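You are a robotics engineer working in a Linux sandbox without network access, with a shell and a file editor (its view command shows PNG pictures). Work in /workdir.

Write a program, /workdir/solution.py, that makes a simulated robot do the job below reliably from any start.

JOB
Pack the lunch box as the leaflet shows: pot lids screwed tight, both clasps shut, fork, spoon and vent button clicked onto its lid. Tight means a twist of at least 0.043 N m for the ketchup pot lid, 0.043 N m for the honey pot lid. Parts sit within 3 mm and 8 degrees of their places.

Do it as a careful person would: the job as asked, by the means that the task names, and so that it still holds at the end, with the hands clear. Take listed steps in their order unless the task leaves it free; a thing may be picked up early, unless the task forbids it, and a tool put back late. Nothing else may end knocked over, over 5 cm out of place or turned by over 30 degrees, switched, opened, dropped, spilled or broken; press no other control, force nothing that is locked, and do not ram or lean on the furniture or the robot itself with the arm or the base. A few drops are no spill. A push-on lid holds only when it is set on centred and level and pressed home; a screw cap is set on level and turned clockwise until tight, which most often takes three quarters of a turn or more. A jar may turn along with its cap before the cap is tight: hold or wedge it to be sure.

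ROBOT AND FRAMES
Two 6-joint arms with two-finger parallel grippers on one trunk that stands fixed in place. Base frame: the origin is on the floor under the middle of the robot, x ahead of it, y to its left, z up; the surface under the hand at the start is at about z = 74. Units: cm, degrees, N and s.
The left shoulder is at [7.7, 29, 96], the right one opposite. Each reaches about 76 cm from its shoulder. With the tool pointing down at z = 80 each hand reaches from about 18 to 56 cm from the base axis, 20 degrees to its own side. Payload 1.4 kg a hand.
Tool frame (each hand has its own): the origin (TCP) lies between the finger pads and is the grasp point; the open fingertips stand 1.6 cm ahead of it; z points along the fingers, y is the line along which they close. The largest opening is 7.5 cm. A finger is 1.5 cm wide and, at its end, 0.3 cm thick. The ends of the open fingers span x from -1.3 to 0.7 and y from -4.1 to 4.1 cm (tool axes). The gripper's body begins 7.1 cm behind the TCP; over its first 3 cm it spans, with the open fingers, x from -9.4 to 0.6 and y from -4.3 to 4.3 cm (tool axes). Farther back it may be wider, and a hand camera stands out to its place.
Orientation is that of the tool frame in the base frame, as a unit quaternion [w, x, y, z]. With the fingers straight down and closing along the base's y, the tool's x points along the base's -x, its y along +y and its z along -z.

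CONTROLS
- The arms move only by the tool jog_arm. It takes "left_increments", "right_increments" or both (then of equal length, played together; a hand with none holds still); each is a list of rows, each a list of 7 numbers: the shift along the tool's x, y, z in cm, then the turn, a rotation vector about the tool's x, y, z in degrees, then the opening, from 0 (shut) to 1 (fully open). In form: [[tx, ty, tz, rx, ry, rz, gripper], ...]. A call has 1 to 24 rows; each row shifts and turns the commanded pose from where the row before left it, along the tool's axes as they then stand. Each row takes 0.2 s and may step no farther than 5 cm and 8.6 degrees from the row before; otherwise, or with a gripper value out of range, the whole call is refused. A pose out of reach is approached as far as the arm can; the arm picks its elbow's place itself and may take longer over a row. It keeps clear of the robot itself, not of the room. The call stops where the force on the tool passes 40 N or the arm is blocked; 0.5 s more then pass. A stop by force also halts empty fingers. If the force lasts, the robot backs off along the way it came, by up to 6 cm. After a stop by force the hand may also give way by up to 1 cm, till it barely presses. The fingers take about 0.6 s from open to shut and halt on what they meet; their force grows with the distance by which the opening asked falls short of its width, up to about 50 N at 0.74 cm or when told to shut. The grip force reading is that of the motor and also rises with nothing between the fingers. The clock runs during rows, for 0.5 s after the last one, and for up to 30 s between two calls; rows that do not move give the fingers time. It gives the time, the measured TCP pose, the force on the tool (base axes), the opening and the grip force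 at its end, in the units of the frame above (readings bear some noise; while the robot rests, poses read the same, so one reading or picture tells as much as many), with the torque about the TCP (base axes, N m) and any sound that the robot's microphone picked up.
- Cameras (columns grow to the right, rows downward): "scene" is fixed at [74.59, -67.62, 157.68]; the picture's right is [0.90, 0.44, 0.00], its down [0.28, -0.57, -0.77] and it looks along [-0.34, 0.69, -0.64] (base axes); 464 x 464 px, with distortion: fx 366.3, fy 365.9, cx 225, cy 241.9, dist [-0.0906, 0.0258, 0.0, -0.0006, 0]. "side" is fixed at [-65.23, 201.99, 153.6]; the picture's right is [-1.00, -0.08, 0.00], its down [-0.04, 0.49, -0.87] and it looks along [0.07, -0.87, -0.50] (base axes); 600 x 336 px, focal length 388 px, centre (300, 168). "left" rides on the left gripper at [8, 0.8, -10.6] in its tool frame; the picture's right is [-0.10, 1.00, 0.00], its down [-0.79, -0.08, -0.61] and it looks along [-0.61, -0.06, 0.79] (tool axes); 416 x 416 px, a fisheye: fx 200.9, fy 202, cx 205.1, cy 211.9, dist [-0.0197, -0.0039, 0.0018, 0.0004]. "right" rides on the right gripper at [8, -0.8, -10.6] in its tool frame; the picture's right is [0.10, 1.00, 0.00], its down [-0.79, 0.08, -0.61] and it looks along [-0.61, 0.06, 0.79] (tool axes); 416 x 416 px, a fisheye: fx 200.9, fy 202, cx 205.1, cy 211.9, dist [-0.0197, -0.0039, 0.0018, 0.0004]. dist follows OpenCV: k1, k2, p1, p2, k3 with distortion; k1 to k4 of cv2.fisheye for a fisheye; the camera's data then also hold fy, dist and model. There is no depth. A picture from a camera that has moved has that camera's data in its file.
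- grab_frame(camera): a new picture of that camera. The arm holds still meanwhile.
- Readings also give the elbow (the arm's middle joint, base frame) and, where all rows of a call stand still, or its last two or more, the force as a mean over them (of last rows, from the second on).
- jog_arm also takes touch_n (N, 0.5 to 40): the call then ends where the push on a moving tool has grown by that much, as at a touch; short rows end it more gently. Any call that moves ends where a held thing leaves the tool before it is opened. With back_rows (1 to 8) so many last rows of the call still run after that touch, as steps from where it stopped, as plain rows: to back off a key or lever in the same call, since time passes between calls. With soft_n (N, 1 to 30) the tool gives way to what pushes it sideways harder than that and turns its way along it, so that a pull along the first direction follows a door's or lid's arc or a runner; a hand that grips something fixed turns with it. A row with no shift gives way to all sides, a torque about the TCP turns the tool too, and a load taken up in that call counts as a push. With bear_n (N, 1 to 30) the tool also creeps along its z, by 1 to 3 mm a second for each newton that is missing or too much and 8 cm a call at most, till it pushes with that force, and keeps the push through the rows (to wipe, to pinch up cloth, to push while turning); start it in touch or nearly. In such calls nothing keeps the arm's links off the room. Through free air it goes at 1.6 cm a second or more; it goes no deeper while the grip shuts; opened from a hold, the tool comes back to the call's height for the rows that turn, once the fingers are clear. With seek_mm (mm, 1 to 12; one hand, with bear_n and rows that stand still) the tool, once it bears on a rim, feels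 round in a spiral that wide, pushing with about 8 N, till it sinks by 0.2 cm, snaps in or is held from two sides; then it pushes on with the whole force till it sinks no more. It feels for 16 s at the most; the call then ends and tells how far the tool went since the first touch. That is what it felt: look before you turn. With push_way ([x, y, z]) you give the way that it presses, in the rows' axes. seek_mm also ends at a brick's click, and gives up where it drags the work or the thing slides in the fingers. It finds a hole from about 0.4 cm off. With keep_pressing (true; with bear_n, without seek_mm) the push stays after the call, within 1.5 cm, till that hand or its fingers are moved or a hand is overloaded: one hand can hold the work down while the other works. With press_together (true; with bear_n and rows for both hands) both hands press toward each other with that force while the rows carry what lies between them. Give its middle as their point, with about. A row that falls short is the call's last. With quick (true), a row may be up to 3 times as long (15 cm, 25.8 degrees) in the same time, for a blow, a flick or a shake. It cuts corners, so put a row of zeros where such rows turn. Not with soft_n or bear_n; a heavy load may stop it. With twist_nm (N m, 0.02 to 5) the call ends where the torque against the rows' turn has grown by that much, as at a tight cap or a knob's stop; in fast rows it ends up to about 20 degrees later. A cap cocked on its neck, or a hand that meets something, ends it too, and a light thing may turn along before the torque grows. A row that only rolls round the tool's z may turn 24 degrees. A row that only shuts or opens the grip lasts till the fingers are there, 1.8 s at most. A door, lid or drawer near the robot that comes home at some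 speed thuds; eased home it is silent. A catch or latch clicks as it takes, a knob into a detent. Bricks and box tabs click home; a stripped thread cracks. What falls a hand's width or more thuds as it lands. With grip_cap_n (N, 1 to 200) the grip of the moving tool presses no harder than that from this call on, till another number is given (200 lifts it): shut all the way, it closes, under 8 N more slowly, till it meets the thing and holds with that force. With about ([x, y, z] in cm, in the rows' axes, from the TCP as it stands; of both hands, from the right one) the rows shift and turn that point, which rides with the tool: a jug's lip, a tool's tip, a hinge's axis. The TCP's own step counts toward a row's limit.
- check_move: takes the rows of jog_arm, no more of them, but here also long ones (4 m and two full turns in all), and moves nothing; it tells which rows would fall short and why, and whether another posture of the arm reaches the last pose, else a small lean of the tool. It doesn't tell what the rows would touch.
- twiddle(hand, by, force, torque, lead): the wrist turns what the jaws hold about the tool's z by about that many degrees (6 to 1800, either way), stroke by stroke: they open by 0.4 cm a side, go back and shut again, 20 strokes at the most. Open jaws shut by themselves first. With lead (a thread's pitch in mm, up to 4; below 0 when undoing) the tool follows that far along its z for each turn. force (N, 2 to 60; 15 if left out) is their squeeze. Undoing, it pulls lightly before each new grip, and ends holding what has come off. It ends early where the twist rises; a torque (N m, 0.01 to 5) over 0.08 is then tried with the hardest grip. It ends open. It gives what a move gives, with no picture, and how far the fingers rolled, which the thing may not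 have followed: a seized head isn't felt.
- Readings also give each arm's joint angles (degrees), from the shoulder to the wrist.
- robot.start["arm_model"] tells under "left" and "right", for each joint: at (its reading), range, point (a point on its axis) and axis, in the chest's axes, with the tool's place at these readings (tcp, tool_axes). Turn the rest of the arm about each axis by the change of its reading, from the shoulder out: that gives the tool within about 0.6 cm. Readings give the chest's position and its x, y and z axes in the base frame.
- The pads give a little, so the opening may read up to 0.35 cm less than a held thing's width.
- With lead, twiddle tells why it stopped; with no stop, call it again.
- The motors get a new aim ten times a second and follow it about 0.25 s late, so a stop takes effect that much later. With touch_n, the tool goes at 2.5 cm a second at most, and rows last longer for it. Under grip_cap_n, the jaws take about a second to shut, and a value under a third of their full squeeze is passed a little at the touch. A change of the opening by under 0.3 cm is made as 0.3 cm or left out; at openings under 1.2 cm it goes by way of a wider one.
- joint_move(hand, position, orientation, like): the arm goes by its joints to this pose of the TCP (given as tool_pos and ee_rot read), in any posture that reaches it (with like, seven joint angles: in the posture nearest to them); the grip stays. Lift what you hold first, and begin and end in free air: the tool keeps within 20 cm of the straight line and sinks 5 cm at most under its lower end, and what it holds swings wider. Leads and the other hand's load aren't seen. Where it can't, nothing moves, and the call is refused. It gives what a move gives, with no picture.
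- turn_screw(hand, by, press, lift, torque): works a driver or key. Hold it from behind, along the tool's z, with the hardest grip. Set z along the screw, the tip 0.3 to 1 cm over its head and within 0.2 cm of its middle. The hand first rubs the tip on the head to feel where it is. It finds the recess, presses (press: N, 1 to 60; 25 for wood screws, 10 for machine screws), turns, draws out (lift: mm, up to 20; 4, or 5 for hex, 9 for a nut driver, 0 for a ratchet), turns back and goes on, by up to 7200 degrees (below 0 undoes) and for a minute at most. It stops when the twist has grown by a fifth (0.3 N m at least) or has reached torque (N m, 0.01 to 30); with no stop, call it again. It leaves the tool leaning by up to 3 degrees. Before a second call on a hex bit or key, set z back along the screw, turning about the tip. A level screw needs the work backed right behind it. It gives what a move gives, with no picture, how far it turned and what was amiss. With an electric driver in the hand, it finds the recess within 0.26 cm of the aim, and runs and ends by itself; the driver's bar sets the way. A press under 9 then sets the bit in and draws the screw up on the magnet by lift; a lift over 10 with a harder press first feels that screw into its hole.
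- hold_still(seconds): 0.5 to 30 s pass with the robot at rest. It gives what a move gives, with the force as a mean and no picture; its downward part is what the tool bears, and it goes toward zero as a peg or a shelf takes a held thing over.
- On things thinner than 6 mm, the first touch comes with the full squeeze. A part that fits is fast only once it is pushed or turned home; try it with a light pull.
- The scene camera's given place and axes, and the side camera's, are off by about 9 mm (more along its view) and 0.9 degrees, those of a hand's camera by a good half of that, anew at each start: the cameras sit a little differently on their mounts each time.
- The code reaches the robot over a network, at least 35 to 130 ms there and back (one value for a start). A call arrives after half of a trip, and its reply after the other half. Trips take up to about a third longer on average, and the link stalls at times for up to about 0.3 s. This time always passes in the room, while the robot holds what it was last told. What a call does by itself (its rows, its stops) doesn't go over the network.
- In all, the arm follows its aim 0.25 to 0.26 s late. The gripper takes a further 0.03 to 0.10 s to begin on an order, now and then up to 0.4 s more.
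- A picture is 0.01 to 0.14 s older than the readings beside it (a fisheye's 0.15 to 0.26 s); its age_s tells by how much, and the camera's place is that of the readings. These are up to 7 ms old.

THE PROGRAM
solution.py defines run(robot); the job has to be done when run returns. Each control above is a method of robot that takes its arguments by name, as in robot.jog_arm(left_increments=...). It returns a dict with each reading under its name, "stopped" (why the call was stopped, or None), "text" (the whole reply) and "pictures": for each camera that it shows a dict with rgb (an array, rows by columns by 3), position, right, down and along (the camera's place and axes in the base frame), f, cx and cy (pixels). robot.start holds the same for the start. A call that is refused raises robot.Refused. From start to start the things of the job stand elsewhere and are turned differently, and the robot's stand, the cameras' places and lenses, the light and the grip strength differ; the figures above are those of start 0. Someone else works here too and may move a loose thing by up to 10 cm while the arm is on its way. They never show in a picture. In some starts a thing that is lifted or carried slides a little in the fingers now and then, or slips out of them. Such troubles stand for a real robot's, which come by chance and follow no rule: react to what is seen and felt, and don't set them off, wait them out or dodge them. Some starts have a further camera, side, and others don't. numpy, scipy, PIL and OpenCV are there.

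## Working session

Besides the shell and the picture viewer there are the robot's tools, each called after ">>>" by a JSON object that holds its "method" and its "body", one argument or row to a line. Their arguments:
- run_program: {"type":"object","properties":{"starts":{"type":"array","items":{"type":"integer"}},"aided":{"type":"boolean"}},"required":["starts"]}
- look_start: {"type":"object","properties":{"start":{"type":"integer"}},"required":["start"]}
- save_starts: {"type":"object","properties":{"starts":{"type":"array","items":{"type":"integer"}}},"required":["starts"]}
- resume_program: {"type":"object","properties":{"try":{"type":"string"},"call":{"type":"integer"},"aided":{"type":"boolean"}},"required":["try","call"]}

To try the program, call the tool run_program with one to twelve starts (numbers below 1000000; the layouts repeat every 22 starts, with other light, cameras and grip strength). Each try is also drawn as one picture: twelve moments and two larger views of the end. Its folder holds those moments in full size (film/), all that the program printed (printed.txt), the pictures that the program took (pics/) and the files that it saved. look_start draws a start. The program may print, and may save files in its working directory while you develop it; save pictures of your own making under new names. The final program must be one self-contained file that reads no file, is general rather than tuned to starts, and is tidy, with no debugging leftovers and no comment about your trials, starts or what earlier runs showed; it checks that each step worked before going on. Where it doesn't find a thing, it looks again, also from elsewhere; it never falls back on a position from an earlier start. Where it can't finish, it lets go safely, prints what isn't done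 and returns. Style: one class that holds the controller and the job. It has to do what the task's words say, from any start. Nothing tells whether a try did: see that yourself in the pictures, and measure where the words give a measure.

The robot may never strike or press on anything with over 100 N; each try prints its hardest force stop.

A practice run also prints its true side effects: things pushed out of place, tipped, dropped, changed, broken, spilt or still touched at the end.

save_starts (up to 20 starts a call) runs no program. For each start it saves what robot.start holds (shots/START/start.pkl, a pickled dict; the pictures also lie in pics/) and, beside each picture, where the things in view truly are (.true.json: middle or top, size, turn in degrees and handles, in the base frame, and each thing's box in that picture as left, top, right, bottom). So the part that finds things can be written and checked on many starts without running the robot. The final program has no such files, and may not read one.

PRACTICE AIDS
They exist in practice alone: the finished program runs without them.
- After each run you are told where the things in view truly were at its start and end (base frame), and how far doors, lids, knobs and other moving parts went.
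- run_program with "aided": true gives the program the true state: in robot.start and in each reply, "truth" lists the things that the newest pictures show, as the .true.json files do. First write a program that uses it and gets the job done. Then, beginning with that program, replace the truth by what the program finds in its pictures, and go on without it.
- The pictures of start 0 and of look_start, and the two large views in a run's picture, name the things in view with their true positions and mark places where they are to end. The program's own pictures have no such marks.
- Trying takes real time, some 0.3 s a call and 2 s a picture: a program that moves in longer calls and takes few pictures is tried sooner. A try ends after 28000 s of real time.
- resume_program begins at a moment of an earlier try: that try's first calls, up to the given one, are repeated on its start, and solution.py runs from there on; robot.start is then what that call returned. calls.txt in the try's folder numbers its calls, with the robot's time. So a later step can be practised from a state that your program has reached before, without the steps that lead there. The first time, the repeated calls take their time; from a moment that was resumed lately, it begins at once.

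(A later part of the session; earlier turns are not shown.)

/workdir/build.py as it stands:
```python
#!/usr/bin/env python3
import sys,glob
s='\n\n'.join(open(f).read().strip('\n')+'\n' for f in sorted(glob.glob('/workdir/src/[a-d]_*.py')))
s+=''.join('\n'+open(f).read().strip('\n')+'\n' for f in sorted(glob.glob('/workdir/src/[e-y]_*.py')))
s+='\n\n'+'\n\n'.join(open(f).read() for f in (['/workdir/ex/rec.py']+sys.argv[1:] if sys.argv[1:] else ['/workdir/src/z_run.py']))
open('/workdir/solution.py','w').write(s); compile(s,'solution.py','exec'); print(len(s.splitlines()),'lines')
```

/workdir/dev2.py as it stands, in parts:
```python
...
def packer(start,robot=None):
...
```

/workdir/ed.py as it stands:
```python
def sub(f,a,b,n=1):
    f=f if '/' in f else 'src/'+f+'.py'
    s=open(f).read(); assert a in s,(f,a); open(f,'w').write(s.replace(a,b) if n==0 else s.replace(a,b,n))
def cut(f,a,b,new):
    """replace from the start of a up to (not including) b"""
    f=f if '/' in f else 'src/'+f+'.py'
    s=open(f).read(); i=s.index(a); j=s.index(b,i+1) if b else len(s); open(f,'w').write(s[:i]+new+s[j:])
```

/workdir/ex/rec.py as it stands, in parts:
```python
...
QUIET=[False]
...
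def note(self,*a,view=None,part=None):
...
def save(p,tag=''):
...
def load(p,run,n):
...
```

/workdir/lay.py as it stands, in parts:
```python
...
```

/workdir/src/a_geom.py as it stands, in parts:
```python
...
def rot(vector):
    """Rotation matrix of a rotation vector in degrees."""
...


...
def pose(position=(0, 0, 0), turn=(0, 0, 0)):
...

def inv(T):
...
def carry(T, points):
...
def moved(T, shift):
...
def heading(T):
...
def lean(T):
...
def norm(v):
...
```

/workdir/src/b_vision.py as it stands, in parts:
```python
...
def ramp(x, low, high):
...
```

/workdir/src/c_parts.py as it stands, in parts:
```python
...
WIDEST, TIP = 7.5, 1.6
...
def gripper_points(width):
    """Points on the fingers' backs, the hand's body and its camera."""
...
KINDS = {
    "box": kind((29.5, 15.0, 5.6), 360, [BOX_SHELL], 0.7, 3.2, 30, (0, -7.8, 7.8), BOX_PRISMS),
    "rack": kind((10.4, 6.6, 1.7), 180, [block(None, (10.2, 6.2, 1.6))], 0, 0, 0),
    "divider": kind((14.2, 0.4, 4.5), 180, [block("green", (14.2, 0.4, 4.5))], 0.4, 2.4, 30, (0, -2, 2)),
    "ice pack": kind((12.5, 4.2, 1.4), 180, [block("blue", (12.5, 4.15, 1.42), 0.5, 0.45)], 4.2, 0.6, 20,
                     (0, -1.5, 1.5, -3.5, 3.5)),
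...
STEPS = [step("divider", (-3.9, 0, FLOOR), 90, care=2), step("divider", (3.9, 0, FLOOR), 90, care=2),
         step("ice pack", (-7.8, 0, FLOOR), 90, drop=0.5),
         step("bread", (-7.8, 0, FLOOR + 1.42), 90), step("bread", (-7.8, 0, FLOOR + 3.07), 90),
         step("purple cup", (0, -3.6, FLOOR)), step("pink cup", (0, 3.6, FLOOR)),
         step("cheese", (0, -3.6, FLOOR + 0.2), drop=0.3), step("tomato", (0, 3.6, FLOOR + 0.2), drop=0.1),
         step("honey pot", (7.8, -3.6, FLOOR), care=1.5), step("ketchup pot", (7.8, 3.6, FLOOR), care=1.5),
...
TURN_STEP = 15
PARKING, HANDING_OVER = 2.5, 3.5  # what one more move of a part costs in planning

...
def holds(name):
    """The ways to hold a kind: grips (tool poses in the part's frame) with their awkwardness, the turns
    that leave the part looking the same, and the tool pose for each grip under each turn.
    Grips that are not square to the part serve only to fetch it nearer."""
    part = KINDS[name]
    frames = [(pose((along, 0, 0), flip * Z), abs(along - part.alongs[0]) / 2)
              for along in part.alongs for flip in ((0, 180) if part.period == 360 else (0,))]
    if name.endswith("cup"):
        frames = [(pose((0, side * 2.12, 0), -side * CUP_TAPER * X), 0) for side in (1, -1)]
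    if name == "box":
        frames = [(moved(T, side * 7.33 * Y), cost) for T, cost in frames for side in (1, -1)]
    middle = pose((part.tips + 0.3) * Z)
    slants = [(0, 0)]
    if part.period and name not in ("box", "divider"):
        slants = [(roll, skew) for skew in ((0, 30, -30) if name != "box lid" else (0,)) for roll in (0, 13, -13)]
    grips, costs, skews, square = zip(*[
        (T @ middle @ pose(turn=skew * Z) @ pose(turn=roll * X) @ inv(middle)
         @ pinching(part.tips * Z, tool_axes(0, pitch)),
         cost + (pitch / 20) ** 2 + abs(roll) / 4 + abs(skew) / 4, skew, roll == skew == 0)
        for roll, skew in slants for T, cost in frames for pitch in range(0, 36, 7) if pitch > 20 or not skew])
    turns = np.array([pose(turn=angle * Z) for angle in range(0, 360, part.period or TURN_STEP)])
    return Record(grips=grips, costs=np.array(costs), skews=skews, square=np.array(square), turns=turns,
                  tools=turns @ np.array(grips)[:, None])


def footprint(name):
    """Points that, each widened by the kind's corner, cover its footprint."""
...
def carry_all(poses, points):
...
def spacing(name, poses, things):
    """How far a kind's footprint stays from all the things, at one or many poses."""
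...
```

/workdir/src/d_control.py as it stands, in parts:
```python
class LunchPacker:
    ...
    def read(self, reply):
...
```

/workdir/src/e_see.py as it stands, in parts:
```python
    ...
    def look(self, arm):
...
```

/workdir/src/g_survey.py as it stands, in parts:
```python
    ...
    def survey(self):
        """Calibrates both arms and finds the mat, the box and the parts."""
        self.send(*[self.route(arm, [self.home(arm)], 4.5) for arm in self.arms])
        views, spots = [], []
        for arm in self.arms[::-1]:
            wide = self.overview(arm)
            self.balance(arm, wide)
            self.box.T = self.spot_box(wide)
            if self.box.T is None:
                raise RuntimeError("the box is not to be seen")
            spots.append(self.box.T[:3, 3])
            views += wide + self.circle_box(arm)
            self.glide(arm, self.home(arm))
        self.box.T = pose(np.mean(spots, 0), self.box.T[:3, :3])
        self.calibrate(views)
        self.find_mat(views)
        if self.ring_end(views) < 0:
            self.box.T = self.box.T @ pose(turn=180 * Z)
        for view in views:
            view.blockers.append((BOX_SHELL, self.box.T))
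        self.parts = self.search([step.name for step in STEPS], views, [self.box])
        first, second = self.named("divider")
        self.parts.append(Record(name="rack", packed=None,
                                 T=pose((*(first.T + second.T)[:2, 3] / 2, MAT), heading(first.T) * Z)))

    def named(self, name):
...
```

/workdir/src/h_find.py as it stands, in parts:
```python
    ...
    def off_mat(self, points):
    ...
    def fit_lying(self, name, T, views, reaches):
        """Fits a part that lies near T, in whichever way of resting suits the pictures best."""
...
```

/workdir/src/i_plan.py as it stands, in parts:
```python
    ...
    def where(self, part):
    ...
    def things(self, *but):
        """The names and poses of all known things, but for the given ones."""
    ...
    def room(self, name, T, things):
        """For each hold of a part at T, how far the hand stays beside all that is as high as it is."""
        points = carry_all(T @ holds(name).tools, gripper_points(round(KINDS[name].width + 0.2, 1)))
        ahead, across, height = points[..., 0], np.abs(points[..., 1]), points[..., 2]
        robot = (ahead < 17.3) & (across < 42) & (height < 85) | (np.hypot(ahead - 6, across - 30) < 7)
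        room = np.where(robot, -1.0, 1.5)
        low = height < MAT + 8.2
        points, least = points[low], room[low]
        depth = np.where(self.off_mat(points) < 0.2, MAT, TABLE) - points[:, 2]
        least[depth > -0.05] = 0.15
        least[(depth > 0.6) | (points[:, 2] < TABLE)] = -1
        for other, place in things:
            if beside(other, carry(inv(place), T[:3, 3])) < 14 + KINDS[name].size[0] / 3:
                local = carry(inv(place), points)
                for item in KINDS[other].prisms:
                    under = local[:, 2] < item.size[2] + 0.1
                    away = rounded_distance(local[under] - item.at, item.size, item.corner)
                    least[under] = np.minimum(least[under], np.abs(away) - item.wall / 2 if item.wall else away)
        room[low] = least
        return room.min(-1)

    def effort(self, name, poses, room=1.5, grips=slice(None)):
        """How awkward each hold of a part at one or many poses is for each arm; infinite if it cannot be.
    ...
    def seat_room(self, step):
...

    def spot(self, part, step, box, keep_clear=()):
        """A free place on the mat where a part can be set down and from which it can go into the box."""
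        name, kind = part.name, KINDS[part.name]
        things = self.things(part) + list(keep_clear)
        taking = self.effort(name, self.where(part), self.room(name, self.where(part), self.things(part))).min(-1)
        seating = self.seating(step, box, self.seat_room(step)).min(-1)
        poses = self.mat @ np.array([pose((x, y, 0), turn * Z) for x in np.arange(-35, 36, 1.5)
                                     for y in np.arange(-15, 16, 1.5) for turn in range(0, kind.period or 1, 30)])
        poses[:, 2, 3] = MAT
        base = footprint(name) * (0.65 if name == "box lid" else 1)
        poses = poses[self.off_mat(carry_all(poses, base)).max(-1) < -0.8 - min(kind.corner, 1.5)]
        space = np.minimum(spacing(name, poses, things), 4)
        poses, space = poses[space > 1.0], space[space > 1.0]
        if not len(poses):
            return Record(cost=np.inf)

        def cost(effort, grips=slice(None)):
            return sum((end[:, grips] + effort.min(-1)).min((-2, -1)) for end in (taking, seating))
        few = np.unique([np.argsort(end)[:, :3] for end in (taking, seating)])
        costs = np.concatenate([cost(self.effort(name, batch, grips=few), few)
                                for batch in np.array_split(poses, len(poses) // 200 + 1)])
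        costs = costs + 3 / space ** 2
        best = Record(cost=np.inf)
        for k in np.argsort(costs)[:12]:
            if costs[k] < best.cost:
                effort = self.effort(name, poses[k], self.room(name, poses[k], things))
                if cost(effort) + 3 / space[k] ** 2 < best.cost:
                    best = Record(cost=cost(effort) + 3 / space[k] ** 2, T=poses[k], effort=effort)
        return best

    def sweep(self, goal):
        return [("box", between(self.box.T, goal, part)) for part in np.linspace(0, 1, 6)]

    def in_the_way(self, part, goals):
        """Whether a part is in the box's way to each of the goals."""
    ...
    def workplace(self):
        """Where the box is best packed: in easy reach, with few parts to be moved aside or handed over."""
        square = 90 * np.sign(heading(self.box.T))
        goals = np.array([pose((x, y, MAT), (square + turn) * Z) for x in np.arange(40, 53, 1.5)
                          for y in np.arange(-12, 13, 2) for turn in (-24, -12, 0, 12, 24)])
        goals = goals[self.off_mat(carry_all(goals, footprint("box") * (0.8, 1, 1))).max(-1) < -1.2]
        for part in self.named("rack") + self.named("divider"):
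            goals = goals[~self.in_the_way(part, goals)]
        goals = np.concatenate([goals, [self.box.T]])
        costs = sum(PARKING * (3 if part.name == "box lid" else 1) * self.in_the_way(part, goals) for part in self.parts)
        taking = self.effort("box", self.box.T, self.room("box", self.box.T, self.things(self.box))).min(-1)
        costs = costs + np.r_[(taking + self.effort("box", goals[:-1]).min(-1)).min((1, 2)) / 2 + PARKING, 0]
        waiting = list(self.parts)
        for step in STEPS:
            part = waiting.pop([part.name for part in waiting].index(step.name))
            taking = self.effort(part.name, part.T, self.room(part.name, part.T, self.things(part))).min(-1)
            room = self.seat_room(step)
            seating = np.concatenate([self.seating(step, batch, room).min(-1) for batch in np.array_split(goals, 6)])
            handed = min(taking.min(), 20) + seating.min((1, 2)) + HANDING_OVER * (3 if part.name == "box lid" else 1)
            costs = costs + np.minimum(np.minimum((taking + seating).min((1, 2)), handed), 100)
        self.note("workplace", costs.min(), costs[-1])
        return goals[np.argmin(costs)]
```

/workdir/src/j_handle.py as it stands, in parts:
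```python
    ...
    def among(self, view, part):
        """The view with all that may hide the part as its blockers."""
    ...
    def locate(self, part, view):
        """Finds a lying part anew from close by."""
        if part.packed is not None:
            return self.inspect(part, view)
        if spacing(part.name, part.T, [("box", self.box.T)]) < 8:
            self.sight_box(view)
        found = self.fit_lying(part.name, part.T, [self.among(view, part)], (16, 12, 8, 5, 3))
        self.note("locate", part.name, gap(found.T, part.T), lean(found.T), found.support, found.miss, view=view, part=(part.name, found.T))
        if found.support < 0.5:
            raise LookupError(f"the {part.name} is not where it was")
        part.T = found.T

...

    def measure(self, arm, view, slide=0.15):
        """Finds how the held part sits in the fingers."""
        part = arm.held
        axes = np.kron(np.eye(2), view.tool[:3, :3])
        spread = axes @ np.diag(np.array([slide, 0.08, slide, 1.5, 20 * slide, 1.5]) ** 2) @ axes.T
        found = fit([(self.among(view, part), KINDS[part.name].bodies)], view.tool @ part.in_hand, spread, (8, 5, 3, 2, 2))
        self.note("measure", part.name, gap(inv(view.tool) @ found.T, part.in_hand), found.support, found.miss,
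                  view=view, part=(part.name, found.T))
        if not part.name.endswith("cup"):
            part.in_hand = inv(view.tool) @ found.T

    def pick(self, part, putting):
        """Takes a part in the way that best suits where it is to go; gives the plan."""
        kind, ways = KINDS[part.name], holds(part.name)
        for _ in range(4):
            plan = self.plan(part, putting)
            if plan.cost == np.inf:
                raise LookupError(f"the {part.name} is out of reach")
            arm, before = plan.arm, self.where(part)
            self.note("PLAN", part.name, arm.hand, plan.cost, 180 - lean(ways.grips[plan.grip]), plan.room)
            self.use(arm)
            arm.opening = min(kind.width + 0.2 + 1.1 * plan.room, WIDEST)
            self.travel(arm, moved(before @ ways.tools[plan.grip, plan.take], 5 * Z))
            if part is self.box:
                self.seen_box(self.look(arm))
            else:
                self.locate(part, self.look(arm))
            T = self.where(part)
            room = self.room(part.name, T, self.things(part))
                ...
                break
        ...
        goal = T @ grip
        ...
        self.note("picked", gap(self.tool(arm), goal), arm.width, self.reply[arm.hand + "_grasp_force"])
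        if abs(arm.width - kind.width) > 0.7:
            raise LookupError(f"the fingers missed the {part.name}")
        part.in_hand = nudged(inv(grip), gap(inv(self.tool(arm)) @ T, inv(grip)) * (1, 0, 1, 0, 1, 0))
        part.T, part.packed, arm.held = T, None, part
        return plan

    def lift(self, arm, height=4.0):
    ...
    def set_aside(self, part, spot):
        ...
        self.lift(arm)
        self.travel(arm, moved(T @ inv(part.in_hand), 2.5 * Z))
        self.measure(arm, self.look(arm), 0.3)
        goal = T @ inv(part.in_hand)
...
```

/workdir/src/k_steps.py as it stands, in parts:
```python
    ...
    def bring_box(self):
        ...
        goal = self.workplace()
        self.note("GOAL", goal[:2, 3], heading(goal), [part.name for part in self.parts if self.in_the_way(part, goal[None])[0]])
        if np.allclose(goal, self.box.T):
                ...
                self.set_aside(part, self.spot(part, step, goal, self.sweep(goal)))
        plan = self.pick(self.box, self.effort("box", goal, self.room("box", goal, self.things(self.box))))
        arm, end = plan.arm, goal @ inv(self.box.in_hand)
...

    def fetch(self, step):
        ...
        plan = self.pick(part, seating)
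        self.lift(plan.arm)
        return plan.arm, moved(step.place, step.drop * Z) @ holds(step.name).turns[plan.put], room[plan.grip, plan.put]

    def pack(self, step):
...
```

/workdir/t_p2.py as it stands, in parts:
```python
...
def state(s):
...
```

```bash
cd /workdir && python3 - <<'E'
from ed import *
sub('c_parts','for pitch in range(0, 36, 7) if pitch > 20 or not skew])','''
        for pitch in range(21 if skew else 0 if roll else -21, 36, 7)])''')
sub('c_parts','in frames \n','in frames\n')
sub('c_parts','cost + (pitch / 20) ** 2 + abs(roll)','cost + (pitch / (20 if pitch > 0 else 12)) ** 2 + abs(roll)')
E
cat > t_p3.py <<'E'
from t_p2 import *
import dev
for s,name in ((0,'ketchup pot lid'),(3,'cheese'),(12,'cheese'),(12,'honey pot'),(12,'ketchup pot'),(13,'ketchup pot lid'),(17,'ice pack'),(19,'ice pack'),(2,'ice pack'),(5,'box lid')):
    p=state(s)
    for k in p.named(name):
        r0=p.room(name,k.T,[]); r=p.room(name,k.T,p.things(k)); e=p.effort(name,k.T)
        ok=np.isfinite(e).any(0)
        print(s,name,k.T[:3,3],'h%.0f lean %.0f'%(heading(k.T),lean(k.T)),'offmat %.1f'%p.off_mat(k.T[:3,3]),'reach',ok.sum(),'ground',(ok&(r0>.1)).sum(),'things',(ok&(r>.1)).sum(),'best',p.effort(name,k.T,r).min((1,2)))
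E
python3 t_p3.py; python3 lay.py 17 | grep ice;  python3 lay.py 19 | grep ice
```

```text
0 ketchup pot lid [23.58 29.83 74.71] h-3 lean 18 offmat 0.5 reach 62 ground 8 things 4 best [0.7 inf]
3 cheese [22.75 -2.28 74.59] h-2 lean 23 offmat 0.6 reach 215 ground 7 things 7 best [1.55 1.55]
12 cheese [ 21.47 -23.01  74.53] h5 lean 20 offmat 1.1 reach 89 ground 1 things 1 best [ inf 1.58]
12 honey pot [22.3  -4.57 74.77] h5 lean 19 offmat 0.6 reach 216 ground 14 things 14 best [0.25 0.22]
12 ketchup pot [22.23  5.39 74.55] h5 lean 18 offmat 0.9 reach 214 ground 14 things 14 best [0.23 0.23]
13 ketchup pot lid [22.72 29.93 74.47] h5 lean 13 offmat 1.7 reach 71 ground 9 things 9 best [0.7 inf]
17 ice pack [ 65.09 -41.3   74.87] h90 lean 4 offmat -0.5 reach 7 ground 7 things 6 best [ inf 7.74]
19 ice pack [ 49.2  -22.29  74.77] h5 lean 0 offmat -6.0 reach 181 ground 181 things 175 best [ inf 0.01]
2 ice pack [ 67.27 -45.68  74.71] h166 lean 0 offmat -0.2 reach 21 ground 21 things 14 best [ inf 2.69]
5 box lid [46.08 15.3  74.72] h1 lean 0 offmat -8.1 reach 56 ground 56 things 56 best [0.01 3.29]
   ice pack [63.9, -42.8, 75.5] [4.2, 12.5, 1.4] 176.0 0 [74.8, 76.2] 
   ice pack [47.7, -23.5, 75.5] [4.2, 12.5, 1.4] 94.0 0 [74.8, 76.2] 
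```

```bash
cd /workdir && python3 - <<'E'
from ed import *
cut('i_plan','''    def spot(self''','''    def sweep''','''    def spot(self, part, step, box, keep_clear=(), patience=np.inf):
        """A free place on the mat where a part can be set down and from which it can go into the box.

        The latter counts for no more than `patience`.
        """
        name, kind = part.name, KINDS[part.name]
        things = self.things(part) + list(keep_clear)
        taking = self.effort(name, self.where(part), self.room(name, self.where(part), self.things(part))).min(-1)
        seating = self.seating(step, box, self.seat_room(step)).min(-1)
        poses = np.array([pose(turn=turn * Z) for turn in range(0, kind.period or 1, 30)])
        places = np.array([pose((x, y, 0)) for x in np.arange(-35, 36, 1.25) for y in np.arange(-15, 16, 1.25)])
        poses = (self.mat @ places[:, None] @ poses).reshape(-1, 4, 4)
        base = footprint(name) * (0.65 if kind.size[0] > 11 else 1)
        poses = poses[self.off_mat(carry_all(poses, base)).max(-1) < -0.8 - min(kind.corner, 1.5)]
        space = np.minimum(spacing(name, poses, things), 4)
        poses, crowding = poses[space > 0.9], 3 / space[space > 0.9] ** 2
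        best = Record(cost=np.inf)
        if not len(poses):
            return best

        def cost(effort, grips=slice(None)):
            there, onward = ((end[:, grips] + effort.min(-1)).min((-2, -1)) for end in (taking, seating))
            return there + np.minimum(onward, patience)
        few = np.unique([np.argsort(end)[:, :4] for end in (taking, seating)])
        costs = crowding + np.concatenate([cost(self.effort(name, batch, grips=few), few)
                                           for batch in np.array_split(poses, len(poses) // 200 + 1)])
        for k in np.argsort(costs)[:25]:
            if costs[k] < best.cost - 0.2:
                effort = self.effort(name, poses[k], self.room(name, poses[k], things))
                if cost(effort) + crowding[k] < best.cost:
                    best = Record(cost=cost(effort) + crowding[k], T=poses[k], effort=effort)
        return best

    def choose(self, step):
        """The part for a step, the place it has to go by if one hand cannot do it all, and the effort."""
        seating = self.seating(step, self.box.T, self.seat_room(step))
        part = min((part for part in self.named(step.name) if part.step is None or part.step is step),
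                   key=lambda part: (part.step is None, self.plan(part, seating).cost))
        cost = self.plan(part, seating).cost
        if cost > 2 * seating.min() + 3:
            spot = self.spot(part, step, self.box.T)
            if spot.cost + 2 < cost:
                return part, spot, spot.cost + HANDING_OVER
        return part, None, cost

    def parking(self, goal):
        """Yields each part that is in the box's way, the long ones first, with a place for it."""
        for part in sorted(self.parts, key=lambda part: -KINDS[part.name].size[0]):
            if self.in_the_way(part, goal[None])[0]:
                step = next(step for step in STEPS if step.name == part.name)
                yield part, self.spot(part, step, goal, self.sweep(goal), 8)

    def rehearse(self, goal):
        """The effort of the whole job with the box at this place, by going through it in thought."""
        box, parts = self.box, self.parts
        self.box, self.parts = Record(**vars(box)), [Record(**vars(part)) for part in parts]
        total = 0.0
        for part, spot in self.parking(goal):
            total += min(spot.cost, HOPELESS) + PARKING
            part.T = getattr(spot, "T", part.T)
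        self.box.T = goal
        for step in STEPS:
            part, _, cost = self.choose(step)
            total += min(cost, HOPELESS)
            part.step, part.packed = step, step.place
        self.box, self.parts = box, parts
        return total

''')
cut('i_plan','''        self.note("workplace"''',None,'''        trials = []
        while len(trials) < 10 and costs.min() < min([np.inf] + [total - 12 for total, _ in trials]):
            goal = goals[np.argmin(costs)]
            trials.append((self.rehearse(goal), goal))
            self.note("workplace", goal[:2, 3], heading(goal), costs.min(), trials[-1][0])
            costs[norm((goals - goal)[:, :2, 3]) + 14 * norm((goals - goal)[:, :2, 0]) < 4] = np.inf
        return min(trials, key=lambda trial: trial[0])[1]
''')
sub('i_plan','''handed), 100)''','''handed), HOPELESS)''')
sub('c_parts','''PARKING, HANDING_OVER = 2.5, 3.5  # what one more move of a part costs in planning''','''PARKING, HANDING_OVER, HOPELESS = 2.5, 3.5, 100  # what one more move, or a part left out, costs in planning''')
sub('g_survey','''Record(name="rack", packed=None,''','''Record(name="rack", packed=None, step=None,''')
cut('k_steps','''        self.note("GOAL"''','''        plan = self.pick(self.box''','''        self.note("GOAL", goal[:2, 3], heading(goal))
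        if np.allclose(goal, self.box.T):
            return
        for part, spot in self.parking(goal):
            self.set_aside(part, spot)
''')
cut('k_steps','''        room = self.seat_room(step)
        seating''','''        self.lift(plan.arm)''','''        part, spot, _ = self.choose(step)
        part.step, room = step, self.seat_room(step)
        if spot:
            self.set_aside(part, spot)
        plan = self.pick(part, self.seating(step, self.box.T, room))
''')
E
cat > t_p2.py <<'E'
from dev2 import *
import dev
def state(s):
    p=packer(pickle.load(open(f'shots/{s}/start.pkl','rb'))); vars(p).update(pickle.load(open(f'v/st{s}.pkl','rb'))); type(p).note=lambda *a,**k:None
    for k in p.parts: k.step=None
    return p
if __name__=='__main__':
 for s in map(int,sys.argv[1:]):
    p=state(s); t=time.time(); tr=[]; type(p).note=lambda self,*a:tr.append('%.0f/%.0f'%a[-2:]); B=p.workplace(); t1=time.time()-t; o=[]
    for k,sp in p.parking(B):
        o.append('%s %.0f'%(k.name[:5],sp.cost))
        if sp.cost<np.inf: k.T=sp.T
    pl=p.plan(p.box,p.effort('box',B,p.room('box',B,p.things(p.box)))); o.append('box %s%.1f'%(pl.arm.hand[0],pl.cost)); b0=p.box.T; p.box.T=B; o.append('|')
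    for st in dev.STEPS:
        k,sp,c=p.choose(st); k.step=st; k.packed=st.place
        if sp or c>3.5: o.append('%s%s%.0f'%(''.join(w[:2 if i==0 else 1] for i,w in enumerate(st.name.split())),'>' if sp else ':',c))
    print(s,'%.0f,%.0f>%.0f,%.0f,%.0f'%(*b0[:2,3],*B[:2,3],heading(B)),' '.join(o),'t%.0f'%t1,' '.join(tr[:4]),len(tr))
E
(python3 t_p2.py 0 1 2 3 4 5 6 7 8 9 10 > v/p0.txt 2>&1 &  python3 t_p2.py 11 12 13 14 15 16 17 18 19 20 21 > v/p1.txt 2>&1; wait); cat v/p0.txt v/p1.txt | cut -c1-200 | head -24
```

```text
0 51,2>40,2,-66 spoon 0 fork 1 pink  1 tomat 2 box l0.1 | kepl>7 t6 35/37 1
1 55,-9>43,-8,-102 spoon 1 fork 2 chees 2 box r0.3 | icp>10 hopl:4 bol:4 t10 41/44 1
2 59,-15>44,-12,-78 spoon 2 fork 3 pink  1 honey 1 box r0.5 | icp>13 hopl>8 bol>11 t14 53/67 54/65 2
3 49,-8>40,-6,-66 spoon 1 fork 1 box r0.2 | icp>11 ch>8 kepl:6 t7 36/41 1
4 53,3>40,0,-78 spoon 0 fork 2 honey 2 ketch 2 tomat 2 box l0.3 | br>4 kepl:4 t6 37/42 1
5 54,-16>43,-12,114 spoon 2 fork 2 chees 2 box r0.3 | bol>7 t13 33/126 33/32 2
6 54,-4>40,2,-78 spoon 1 fork 1 honey 2 ketch 3 box r0.6 | icp:5 t7 34/39 1
7 55,-7>42,-8,114 spoon 1 fork 3 honey 1 chees 2 box r0.6 | icp:5 bol>11 t10 43/46 1
8 55,-13>42,-2,-78 spoon 1 fork 4 honey 1 ketch 5 box r0.2 | icp>7 kepl:7 t8 42/53 1
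9 52,-10>42,-8,114 spoon 1 fork 1 chees 2 vent  1 box r0.3 | hop:4 t7 31/32 1
10 55,-6>40,-4,-90 spoon 1 fork 2 chees 2 vent  1 box r0.3 | t7 31/33 1
11 55,-4>40,-4,-90 fork 3 pink  1 honey 2 ketch 2 vent  1 box r0.6 | icp>7 kepl:4 sp>5 t8 42/51 1
12 50,-5>40,-2,-66 spoon 0 fork 2 vent  3 box r0.2 | ch>8 kep>5 hopl:4 t6 36/39 1
13 52,1>40,2,-102 spoon 0 fork 1 tomat 2 box l0.6 | icp:4 br:4 kepl>7 t6 38/39 1
14 55,3>43,0,-66 spoon 0 fork 1 tomat 2 box l0.9 | icp:4 hopl:4 t6 40/36 1
15 55,-4>40,2,-90 spoon 1 fork 1 pink  1 ketch 4 honey 2 vent  2 box r0.8 | icp>11 t13 44/58 45/58 2
16 53,-9>40,-6,-90 spoon 1 fork 2 pink  1 ketch 4 vent  1 box r0.2 | hopl:4 t8 30/37 1
17 55,0>43,0,66 spoon 2 fork 1 vent  1 box r1.6 | icp>22 t12 43/60 44/52 2
18 54,3>40,-4,-114 spoon 1 fork 3 purpl 2 pink  2 ketch 1 tomat 2 box l0.8 | kepl:4 t8 39/47 1
19 55,9>43,4,-66 spoon 1 fork 1 purpl 2 pink  1 ketch 3 tomat 2 box l0.2 | icp:4 kepl:4 t35 42/146 42/146 43/257 43/147 7
20 54,1>42,0,-66 spoon 1 fork 2 pink  1 ketch 4 box l0.9 | icp:4 t7 35/39 1
21 50,0>40,0,90 spoon 2 fork 1 chees 2 box l0.2 | t6 29/28 1
```

```bash
cd /workdir && python3 - <<'E'
from ed import *
sub('c_parts','''    return Record(grips=grips, costs=np.array(costs), skews=skews, square=np.array(square), turns=turns,
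                  tools=turns @ np.array(grips)[:, None])''','''    tools = turns @ np.array(grips)[:, None]
    spans = part.width / np.cos(np.radians(skews)) + 1.5 * np.abs(np.tan(np.radians(skews)))
    hands = np.array([gripper_points(round(span + 0.2, 1)) for span in spans])
    return Record(grips=grips, costs=np.array(costs), skews=skews, spans=spans, square=np.array(square),
                  turns=turns, tools=tools, points=carry_all(tools, hands[:, None]).astype(np.float32))''')
sub('i_plan','''points = carry_all(T @ holds(name).tools, gripper_points(round(KINDS[name].width + 0.2, 1)))''','''points = carry(T, holds(name).points)''')
sub('j_handle','''arm.opening = min(kind.width + 0.2 + 1.1 * plan.room, WIDEST)''','''arm.opening = min(ways.spans[plan.grip] + 0.2 + 1.1 * plan.room, WIDEST)''')
sub('j_handle','''        if abs(arm.width - kind.width) > 0.7:
''','''        span = ways.spans[plan.grip]
        if not kind.width - 0.7 < arm.width < span + 0.7:
''')
sub('j_handle','''        part.T, part.packed, arm.held = T, None, part
''','''        if ways.skews[plan.grip]:  # the fingers turn it toward square as they close
            turn = ways.skews[plan.grip] * (1 - ramp(arm.width, kind.width, span))
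            pivot = pose(carry(grip, TIP * Z))
            part.in_hand = part.in_hand @ pivot @ pose(turn=turn * Z) @ inv(pivot)
        part.T, part.packed, arm.held = T, None, part
''')
sub('j_handle','''    def measure(self, arm, view, slide=0.15):''','''    def measure(self, arm, view, slide, twist=1.5):''')
sub('j_handle','''[slide, 0.08, slide, 1.5, 20 * slide, 1.5]''','''[slide, 0.05 * twist, slide, twist, 20 * slide, twist]''')
sub('j_handle','''view.tool @ part.in_hand, spread, (8, 5, 3, 2, 2))''','''view.tool @ part.in_hand, spread,
                    (16, 12, 8, 5, 3, 2, 2) if twist > 2 else (8, 5, 3, 2, 2))''')
sub('j_handle','''self.measure(arm, self.look(arm), 0.3)''','''self.measure(arm, self.look(arm), 0.3, 1.5 if holds(part.name).square[plan.grip] else 6)''')
sub('j_handle','''        found = self.fit_lying(part.name, part.T, [self.among(view, part)], (16, 12, 8, 5, 3))
''','''        views = [self.among(view, part)]
        found = self.fit_lying(part.name, part.T, views, (16, 12, 8, 5, 3))
        if found.support < 0.8:
            found = max([found] + [self.fit_lying(part.name, moved(part.T, rot(angle * Z) @ X), views, (10, 7, 5, 3))
                                   for angle in range(0, 360, 60)], key=rating)
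''')
E
cat > ex/e11.py <<'E'
@guarded
def run(p):
    QUIET[0]=True; load(p,'020_start3',139); p.read(p.robot.start)
    for k in p.parts: k.step=getattr(k,'step',None)
    p.screw=p.click=None
    for st in STEPS[2:11]:
        p.pack(st); save(p,st.name)
E
python3 build.py ex/e11.py
```

```text
1716 lines
```

>>> {"method": "resume_program", "body": {
  "try": "020_start3",
  "call": 139,
  "aided": true
}}

```text
start 3: the program ran to its end; ended at 477 s after 139 calls; force stops 0; side effects: lunch cup1 is still touched; lunch cheese is still touched; picture: runs/023_start3/film.png
truly, at the start (base frame, cm): lunch box middle [48.5, -9.0, 77.6], turned -90.0 degrees; divider middle [49.0, -29.3, 77.5], turned -90.0 degrees; divider middle [49.0, -33.7, 77.5], turned -90.0 degrees; ice pack middle [55.9, -47.4, 75.2], turned 128.0 degrees; egg bread finger middle [35.4, -47.2, 75.3], turned -95.0 degrees; egg bread finger middle [34.4, -40.9, 75.6], turned -95.0 degrees; pink snack cup middle [24.9, -16.5, 76.1], turned -144.0 degrees; purple snack cup middle [29.3, -31.8, 76.1], turned -139.0 degrees; cherry tomato middle [36.7, -27.5, 76.2], turned -90.0 degrees; round cheese middle [22.5, -2.5, 75.5], turned -86.0 degrees; ketchup pot middle [26.6, -24.2, 76.5], turned 91.0 degrees; honey pot middle [25.7, 8.2, 76.5], turned 161.0 degrees; lunch box lid middle [45.6, 29.4, 76.1], turned -76.0 degrees; ketchup pot lid middle [54.2, 11.2, 75.4], turned -70.0 degrees; honey pot lid middle [24.4, 19.1, 75.4], turned -51.0 degrees; lunch fork middle [36.3, -1.0, 75.3], turned -90.0 degrees
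truly, at the end (base frame, cm): lunch box middle [40.1, -7.0, 77.6], turned -68.0 degrees; divider middle [41.6, -10.5, 77.4], turned -68.0 degrees; divider middle [38.6, -3.3, 77.4], turned -68.0 degrees; ice pack middle [37.0, 0.1, 75.9], turned -67.0 degrees; egg bread finger middle [37.0, 0.3, 79.0], turned -69.0 degrees; egg bread finger middle [36.8, 0.0, 77.4], turned -65.0 degrees; pink snack cup middle [43.3, -5.5, 76.5], turned -59.0 degrees; purple snack cup middle [36.9, -8.2, 81.9], turned -43.0 degrees; cherry tomato middle [36.7, -27.5, 76.2], turned -90.0 degrees; round cheese middle [36.8, -8.1, 82.0], turned -90.0 degrees; ketchup pot middle [26.6, -24.2, 76.5], turned 91.0 degrees; honey pot middle [25.7, 8.2, 76.5], turned 161.0 degrees; lunch box lid middle [45.6, 29.4, 76.1], turned -76.0 degrees; ketchup pot lid middle [54.2, 11.2, 75.4], turned -70.0 degrees; honey pot lid middle [24.4, 19.1, 75.4], turned -51.0 degrees; lunch fork middle [30.2, -12.9, 75.3], turned -60.0 degrees
EXC LookupError('the cheese is not where it was')
```

```bash
cd /workdir && cat runs/023_start3/log.txt | cut -c1-170
```

```text
#139 PLAN ice pack right 5.85 30.65 1.50
#141 locate ice pack [-.03 -.16 .13 -1.90 -.97 -.07] 13.63 0.97 0.30
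#143 down [0.06 .12 -.04 -.09 .13 .03]
#144 picked [0.06 .13 -.06 -.08 .14 .03] 4.31 19.80
#148 measure ice pack [-.13 -.02 .11 -1.37 -.97 .74] 0.99 0.29
#156 locate ice pack [0.01 .06 -.21 -.78 .74 .21] 0.26 1.00 0.18
#156 PLAN ice pack left 0.76 0.00 1.50
#160 locate ice pack [0.31 -.11 -.11 -.45 -.10 -.28] 0.20 1.00 0.10
#162 down [0.09 .09 .04 -.09 -.17 .01]
#163 picked [-.06 .16 -.09 .03 .27 .05] 4.16 19.70
#167 measure ice pack [0.13 .00 -.16 -.21 1.60 -.03] 0.95 0.36
#173 put [-.10 -.11 -.11 -.54 .17 .06] 82.04 0.27
#176 inspect ice pack [0.04 -.05 -.03 -.22 .05 .23] 0.91 0.39
#176 END ice pack [0.04 -.05 -.03 -.22 .05 .23] [-7.74 -.21 .40 1.00 .00]
#176 SAVED ice pack
#176 PLAN bread right 0.15 0.00 1.50
#179 locate bread [0.16 -.07 .14 .28 .47 .36] 0.42 0.90 0.43
#181 down [-.07 -.02 .01 .33 -.33 .03]
#182 picked [-.06 -.06 .01 .22 -.31 .09] 3.00 3.30
#185 measure bread [-.33 -.02 .82 .36 -10.8 2.53] 0.82 0.44
#192 put [-.01 -.22 -.48 -1.17 .49 -.20] 35.89 0.81
#195 inspect bread [0.09 -.28 .05 -.19 .12 2.96] 0.94 0.51
#195 END bread [0.09 -.28 .05 -.19 .12 2.96] [-7.73 -.44 1.80 4.00 .00]
#195 SAVED bread
#195 PLAN bread right 0.09 0.00 1.50
#197 locate bread [-.12 .06 .19 -.98 1.59 .15] 13.52 0.93 0.32
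#200 down [0.04 -.03 .07 -.58 .10 .12]
#201 picked [-.05 -.04 -.05 -.63 .33 .14] 2.96 4.10
#205 measure bread [-.15 -.07 .31 -.93 -4.20 -1.13] 0.52 0.41
#209 put [0.06 -.15 -.22 -.34 .13 -.31] 54.81 1.21
#212 inspect bread [-.10 .01 .05 -.13 .03 -2.16] 0.95 0.54
#212 END bread [-.10 .01 .05 -.13 .03 -2.16] [-7.93 -.14 3.40 -1.00 .00] [-7.73 -.44 1.80 3.00 .00]
#212 SAVED bread
#212 PLAN purple cup right 0.24 13.50 1.50
#215 locate purple cup [-.02 -.08 .21 -.35 -.10 3.54] 0.27 0.95 0.40
#218 down [0.01 -.03 .04 -.91 .08 .46]
#219 picked [-.11 .11 -.02 -.40 .17 .57] 0.67 2.90
#223 measure purple cup [-.06 -.16 .00 -1.32 -.35 -.09] 0.29 0.39
#230 put [-.07 .14 .21 .29 -.00 .03] 71.12 0.70
#233 inspect purple cup [0.01 .32 .06 -.08 .20 -.90] 0.94 0.45
#233 END purple cup [0.01 .32 .06 -.08 .20 -.90] [0.04 -3.36 .40 25.0 .00]
#233 SAVED purple cup
#233 PLAN pink cup right 0.77 13.50 1.50
#235 locate pink cup [-.06 -.10 .11 .01 -.35 2.94] 0.25 0.85 0.32
#237 down [-.05 -.09 -.08 -.21 .05 .33]
#238 picked [-.01 -.14 -.07 -.35 -.07 .35] 0.59 4.00
#241 measure pink cup [-.15 .25 .22 2.47 5.63 -.04] 0.72 0.33
#245 put [-.01 .28 .22 1.22 -.27 .06] 109.19 0.46
#248 inspect pink cup [-.11 .01 .09 .11 .27 1.29] 0.93 0.47
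#248 END pink cup [-.11 .01 .09 .11 .27 1.29] [-.19 3.53 .40 9.00 .00]
#248 SAVED pink cup
#248 PLAN cheese right 3.08 21.00 1.50
#251 locate cheese [-.26 -.17 .03 -1.21 1.24 .03] 22.09 0.95 0.36
#253 down [-.06 .06 .03 .27 -.24 -.27]
#254 picked [-.11 -.08 -.17 -.11 .03 -.31] 3.23 7.10
#257 measure cheese [-.06 .05 .13 .05 1.89 -.02] 0.63 0.29
#262 locate cheese [0.03 -.00 -.01 -.03 .16 -.24] 0.03 0.92 0.26
#262 PLAN cheese right 1.36 14.00 1.50
#264 locate cheese [-.04 .04 .03 -.03 -.00 -1.23] 0.01 0.86 0.28
#267 down [-.10 .04 -.06 -.38 .16 -.21]
#268 picked [-.12 .03 -.07 -.38 .16 -.22] 3.17 7.50
#271 measure cheese [0.13 .00 -.19 -.03 -2.22 .18] 0.91 0.30
#275 put [0.00 .14 .11 .76 -.01 -.10] 105.93 0.19
#278 inspect cheese [-.01 .00 .00 .00 -.00 -.00] 0.00 0.44
#278 EXC LookupError('the cheese is not where it was') inspect:1474 < pack:1626 < run:1716 < run:1703
wall 230 cpu 6
```

```bash
cd /workdir && python3 vv.py 023_start3 179 185 195 205 223 241 271 278 z12
```

```text
(no output)
```

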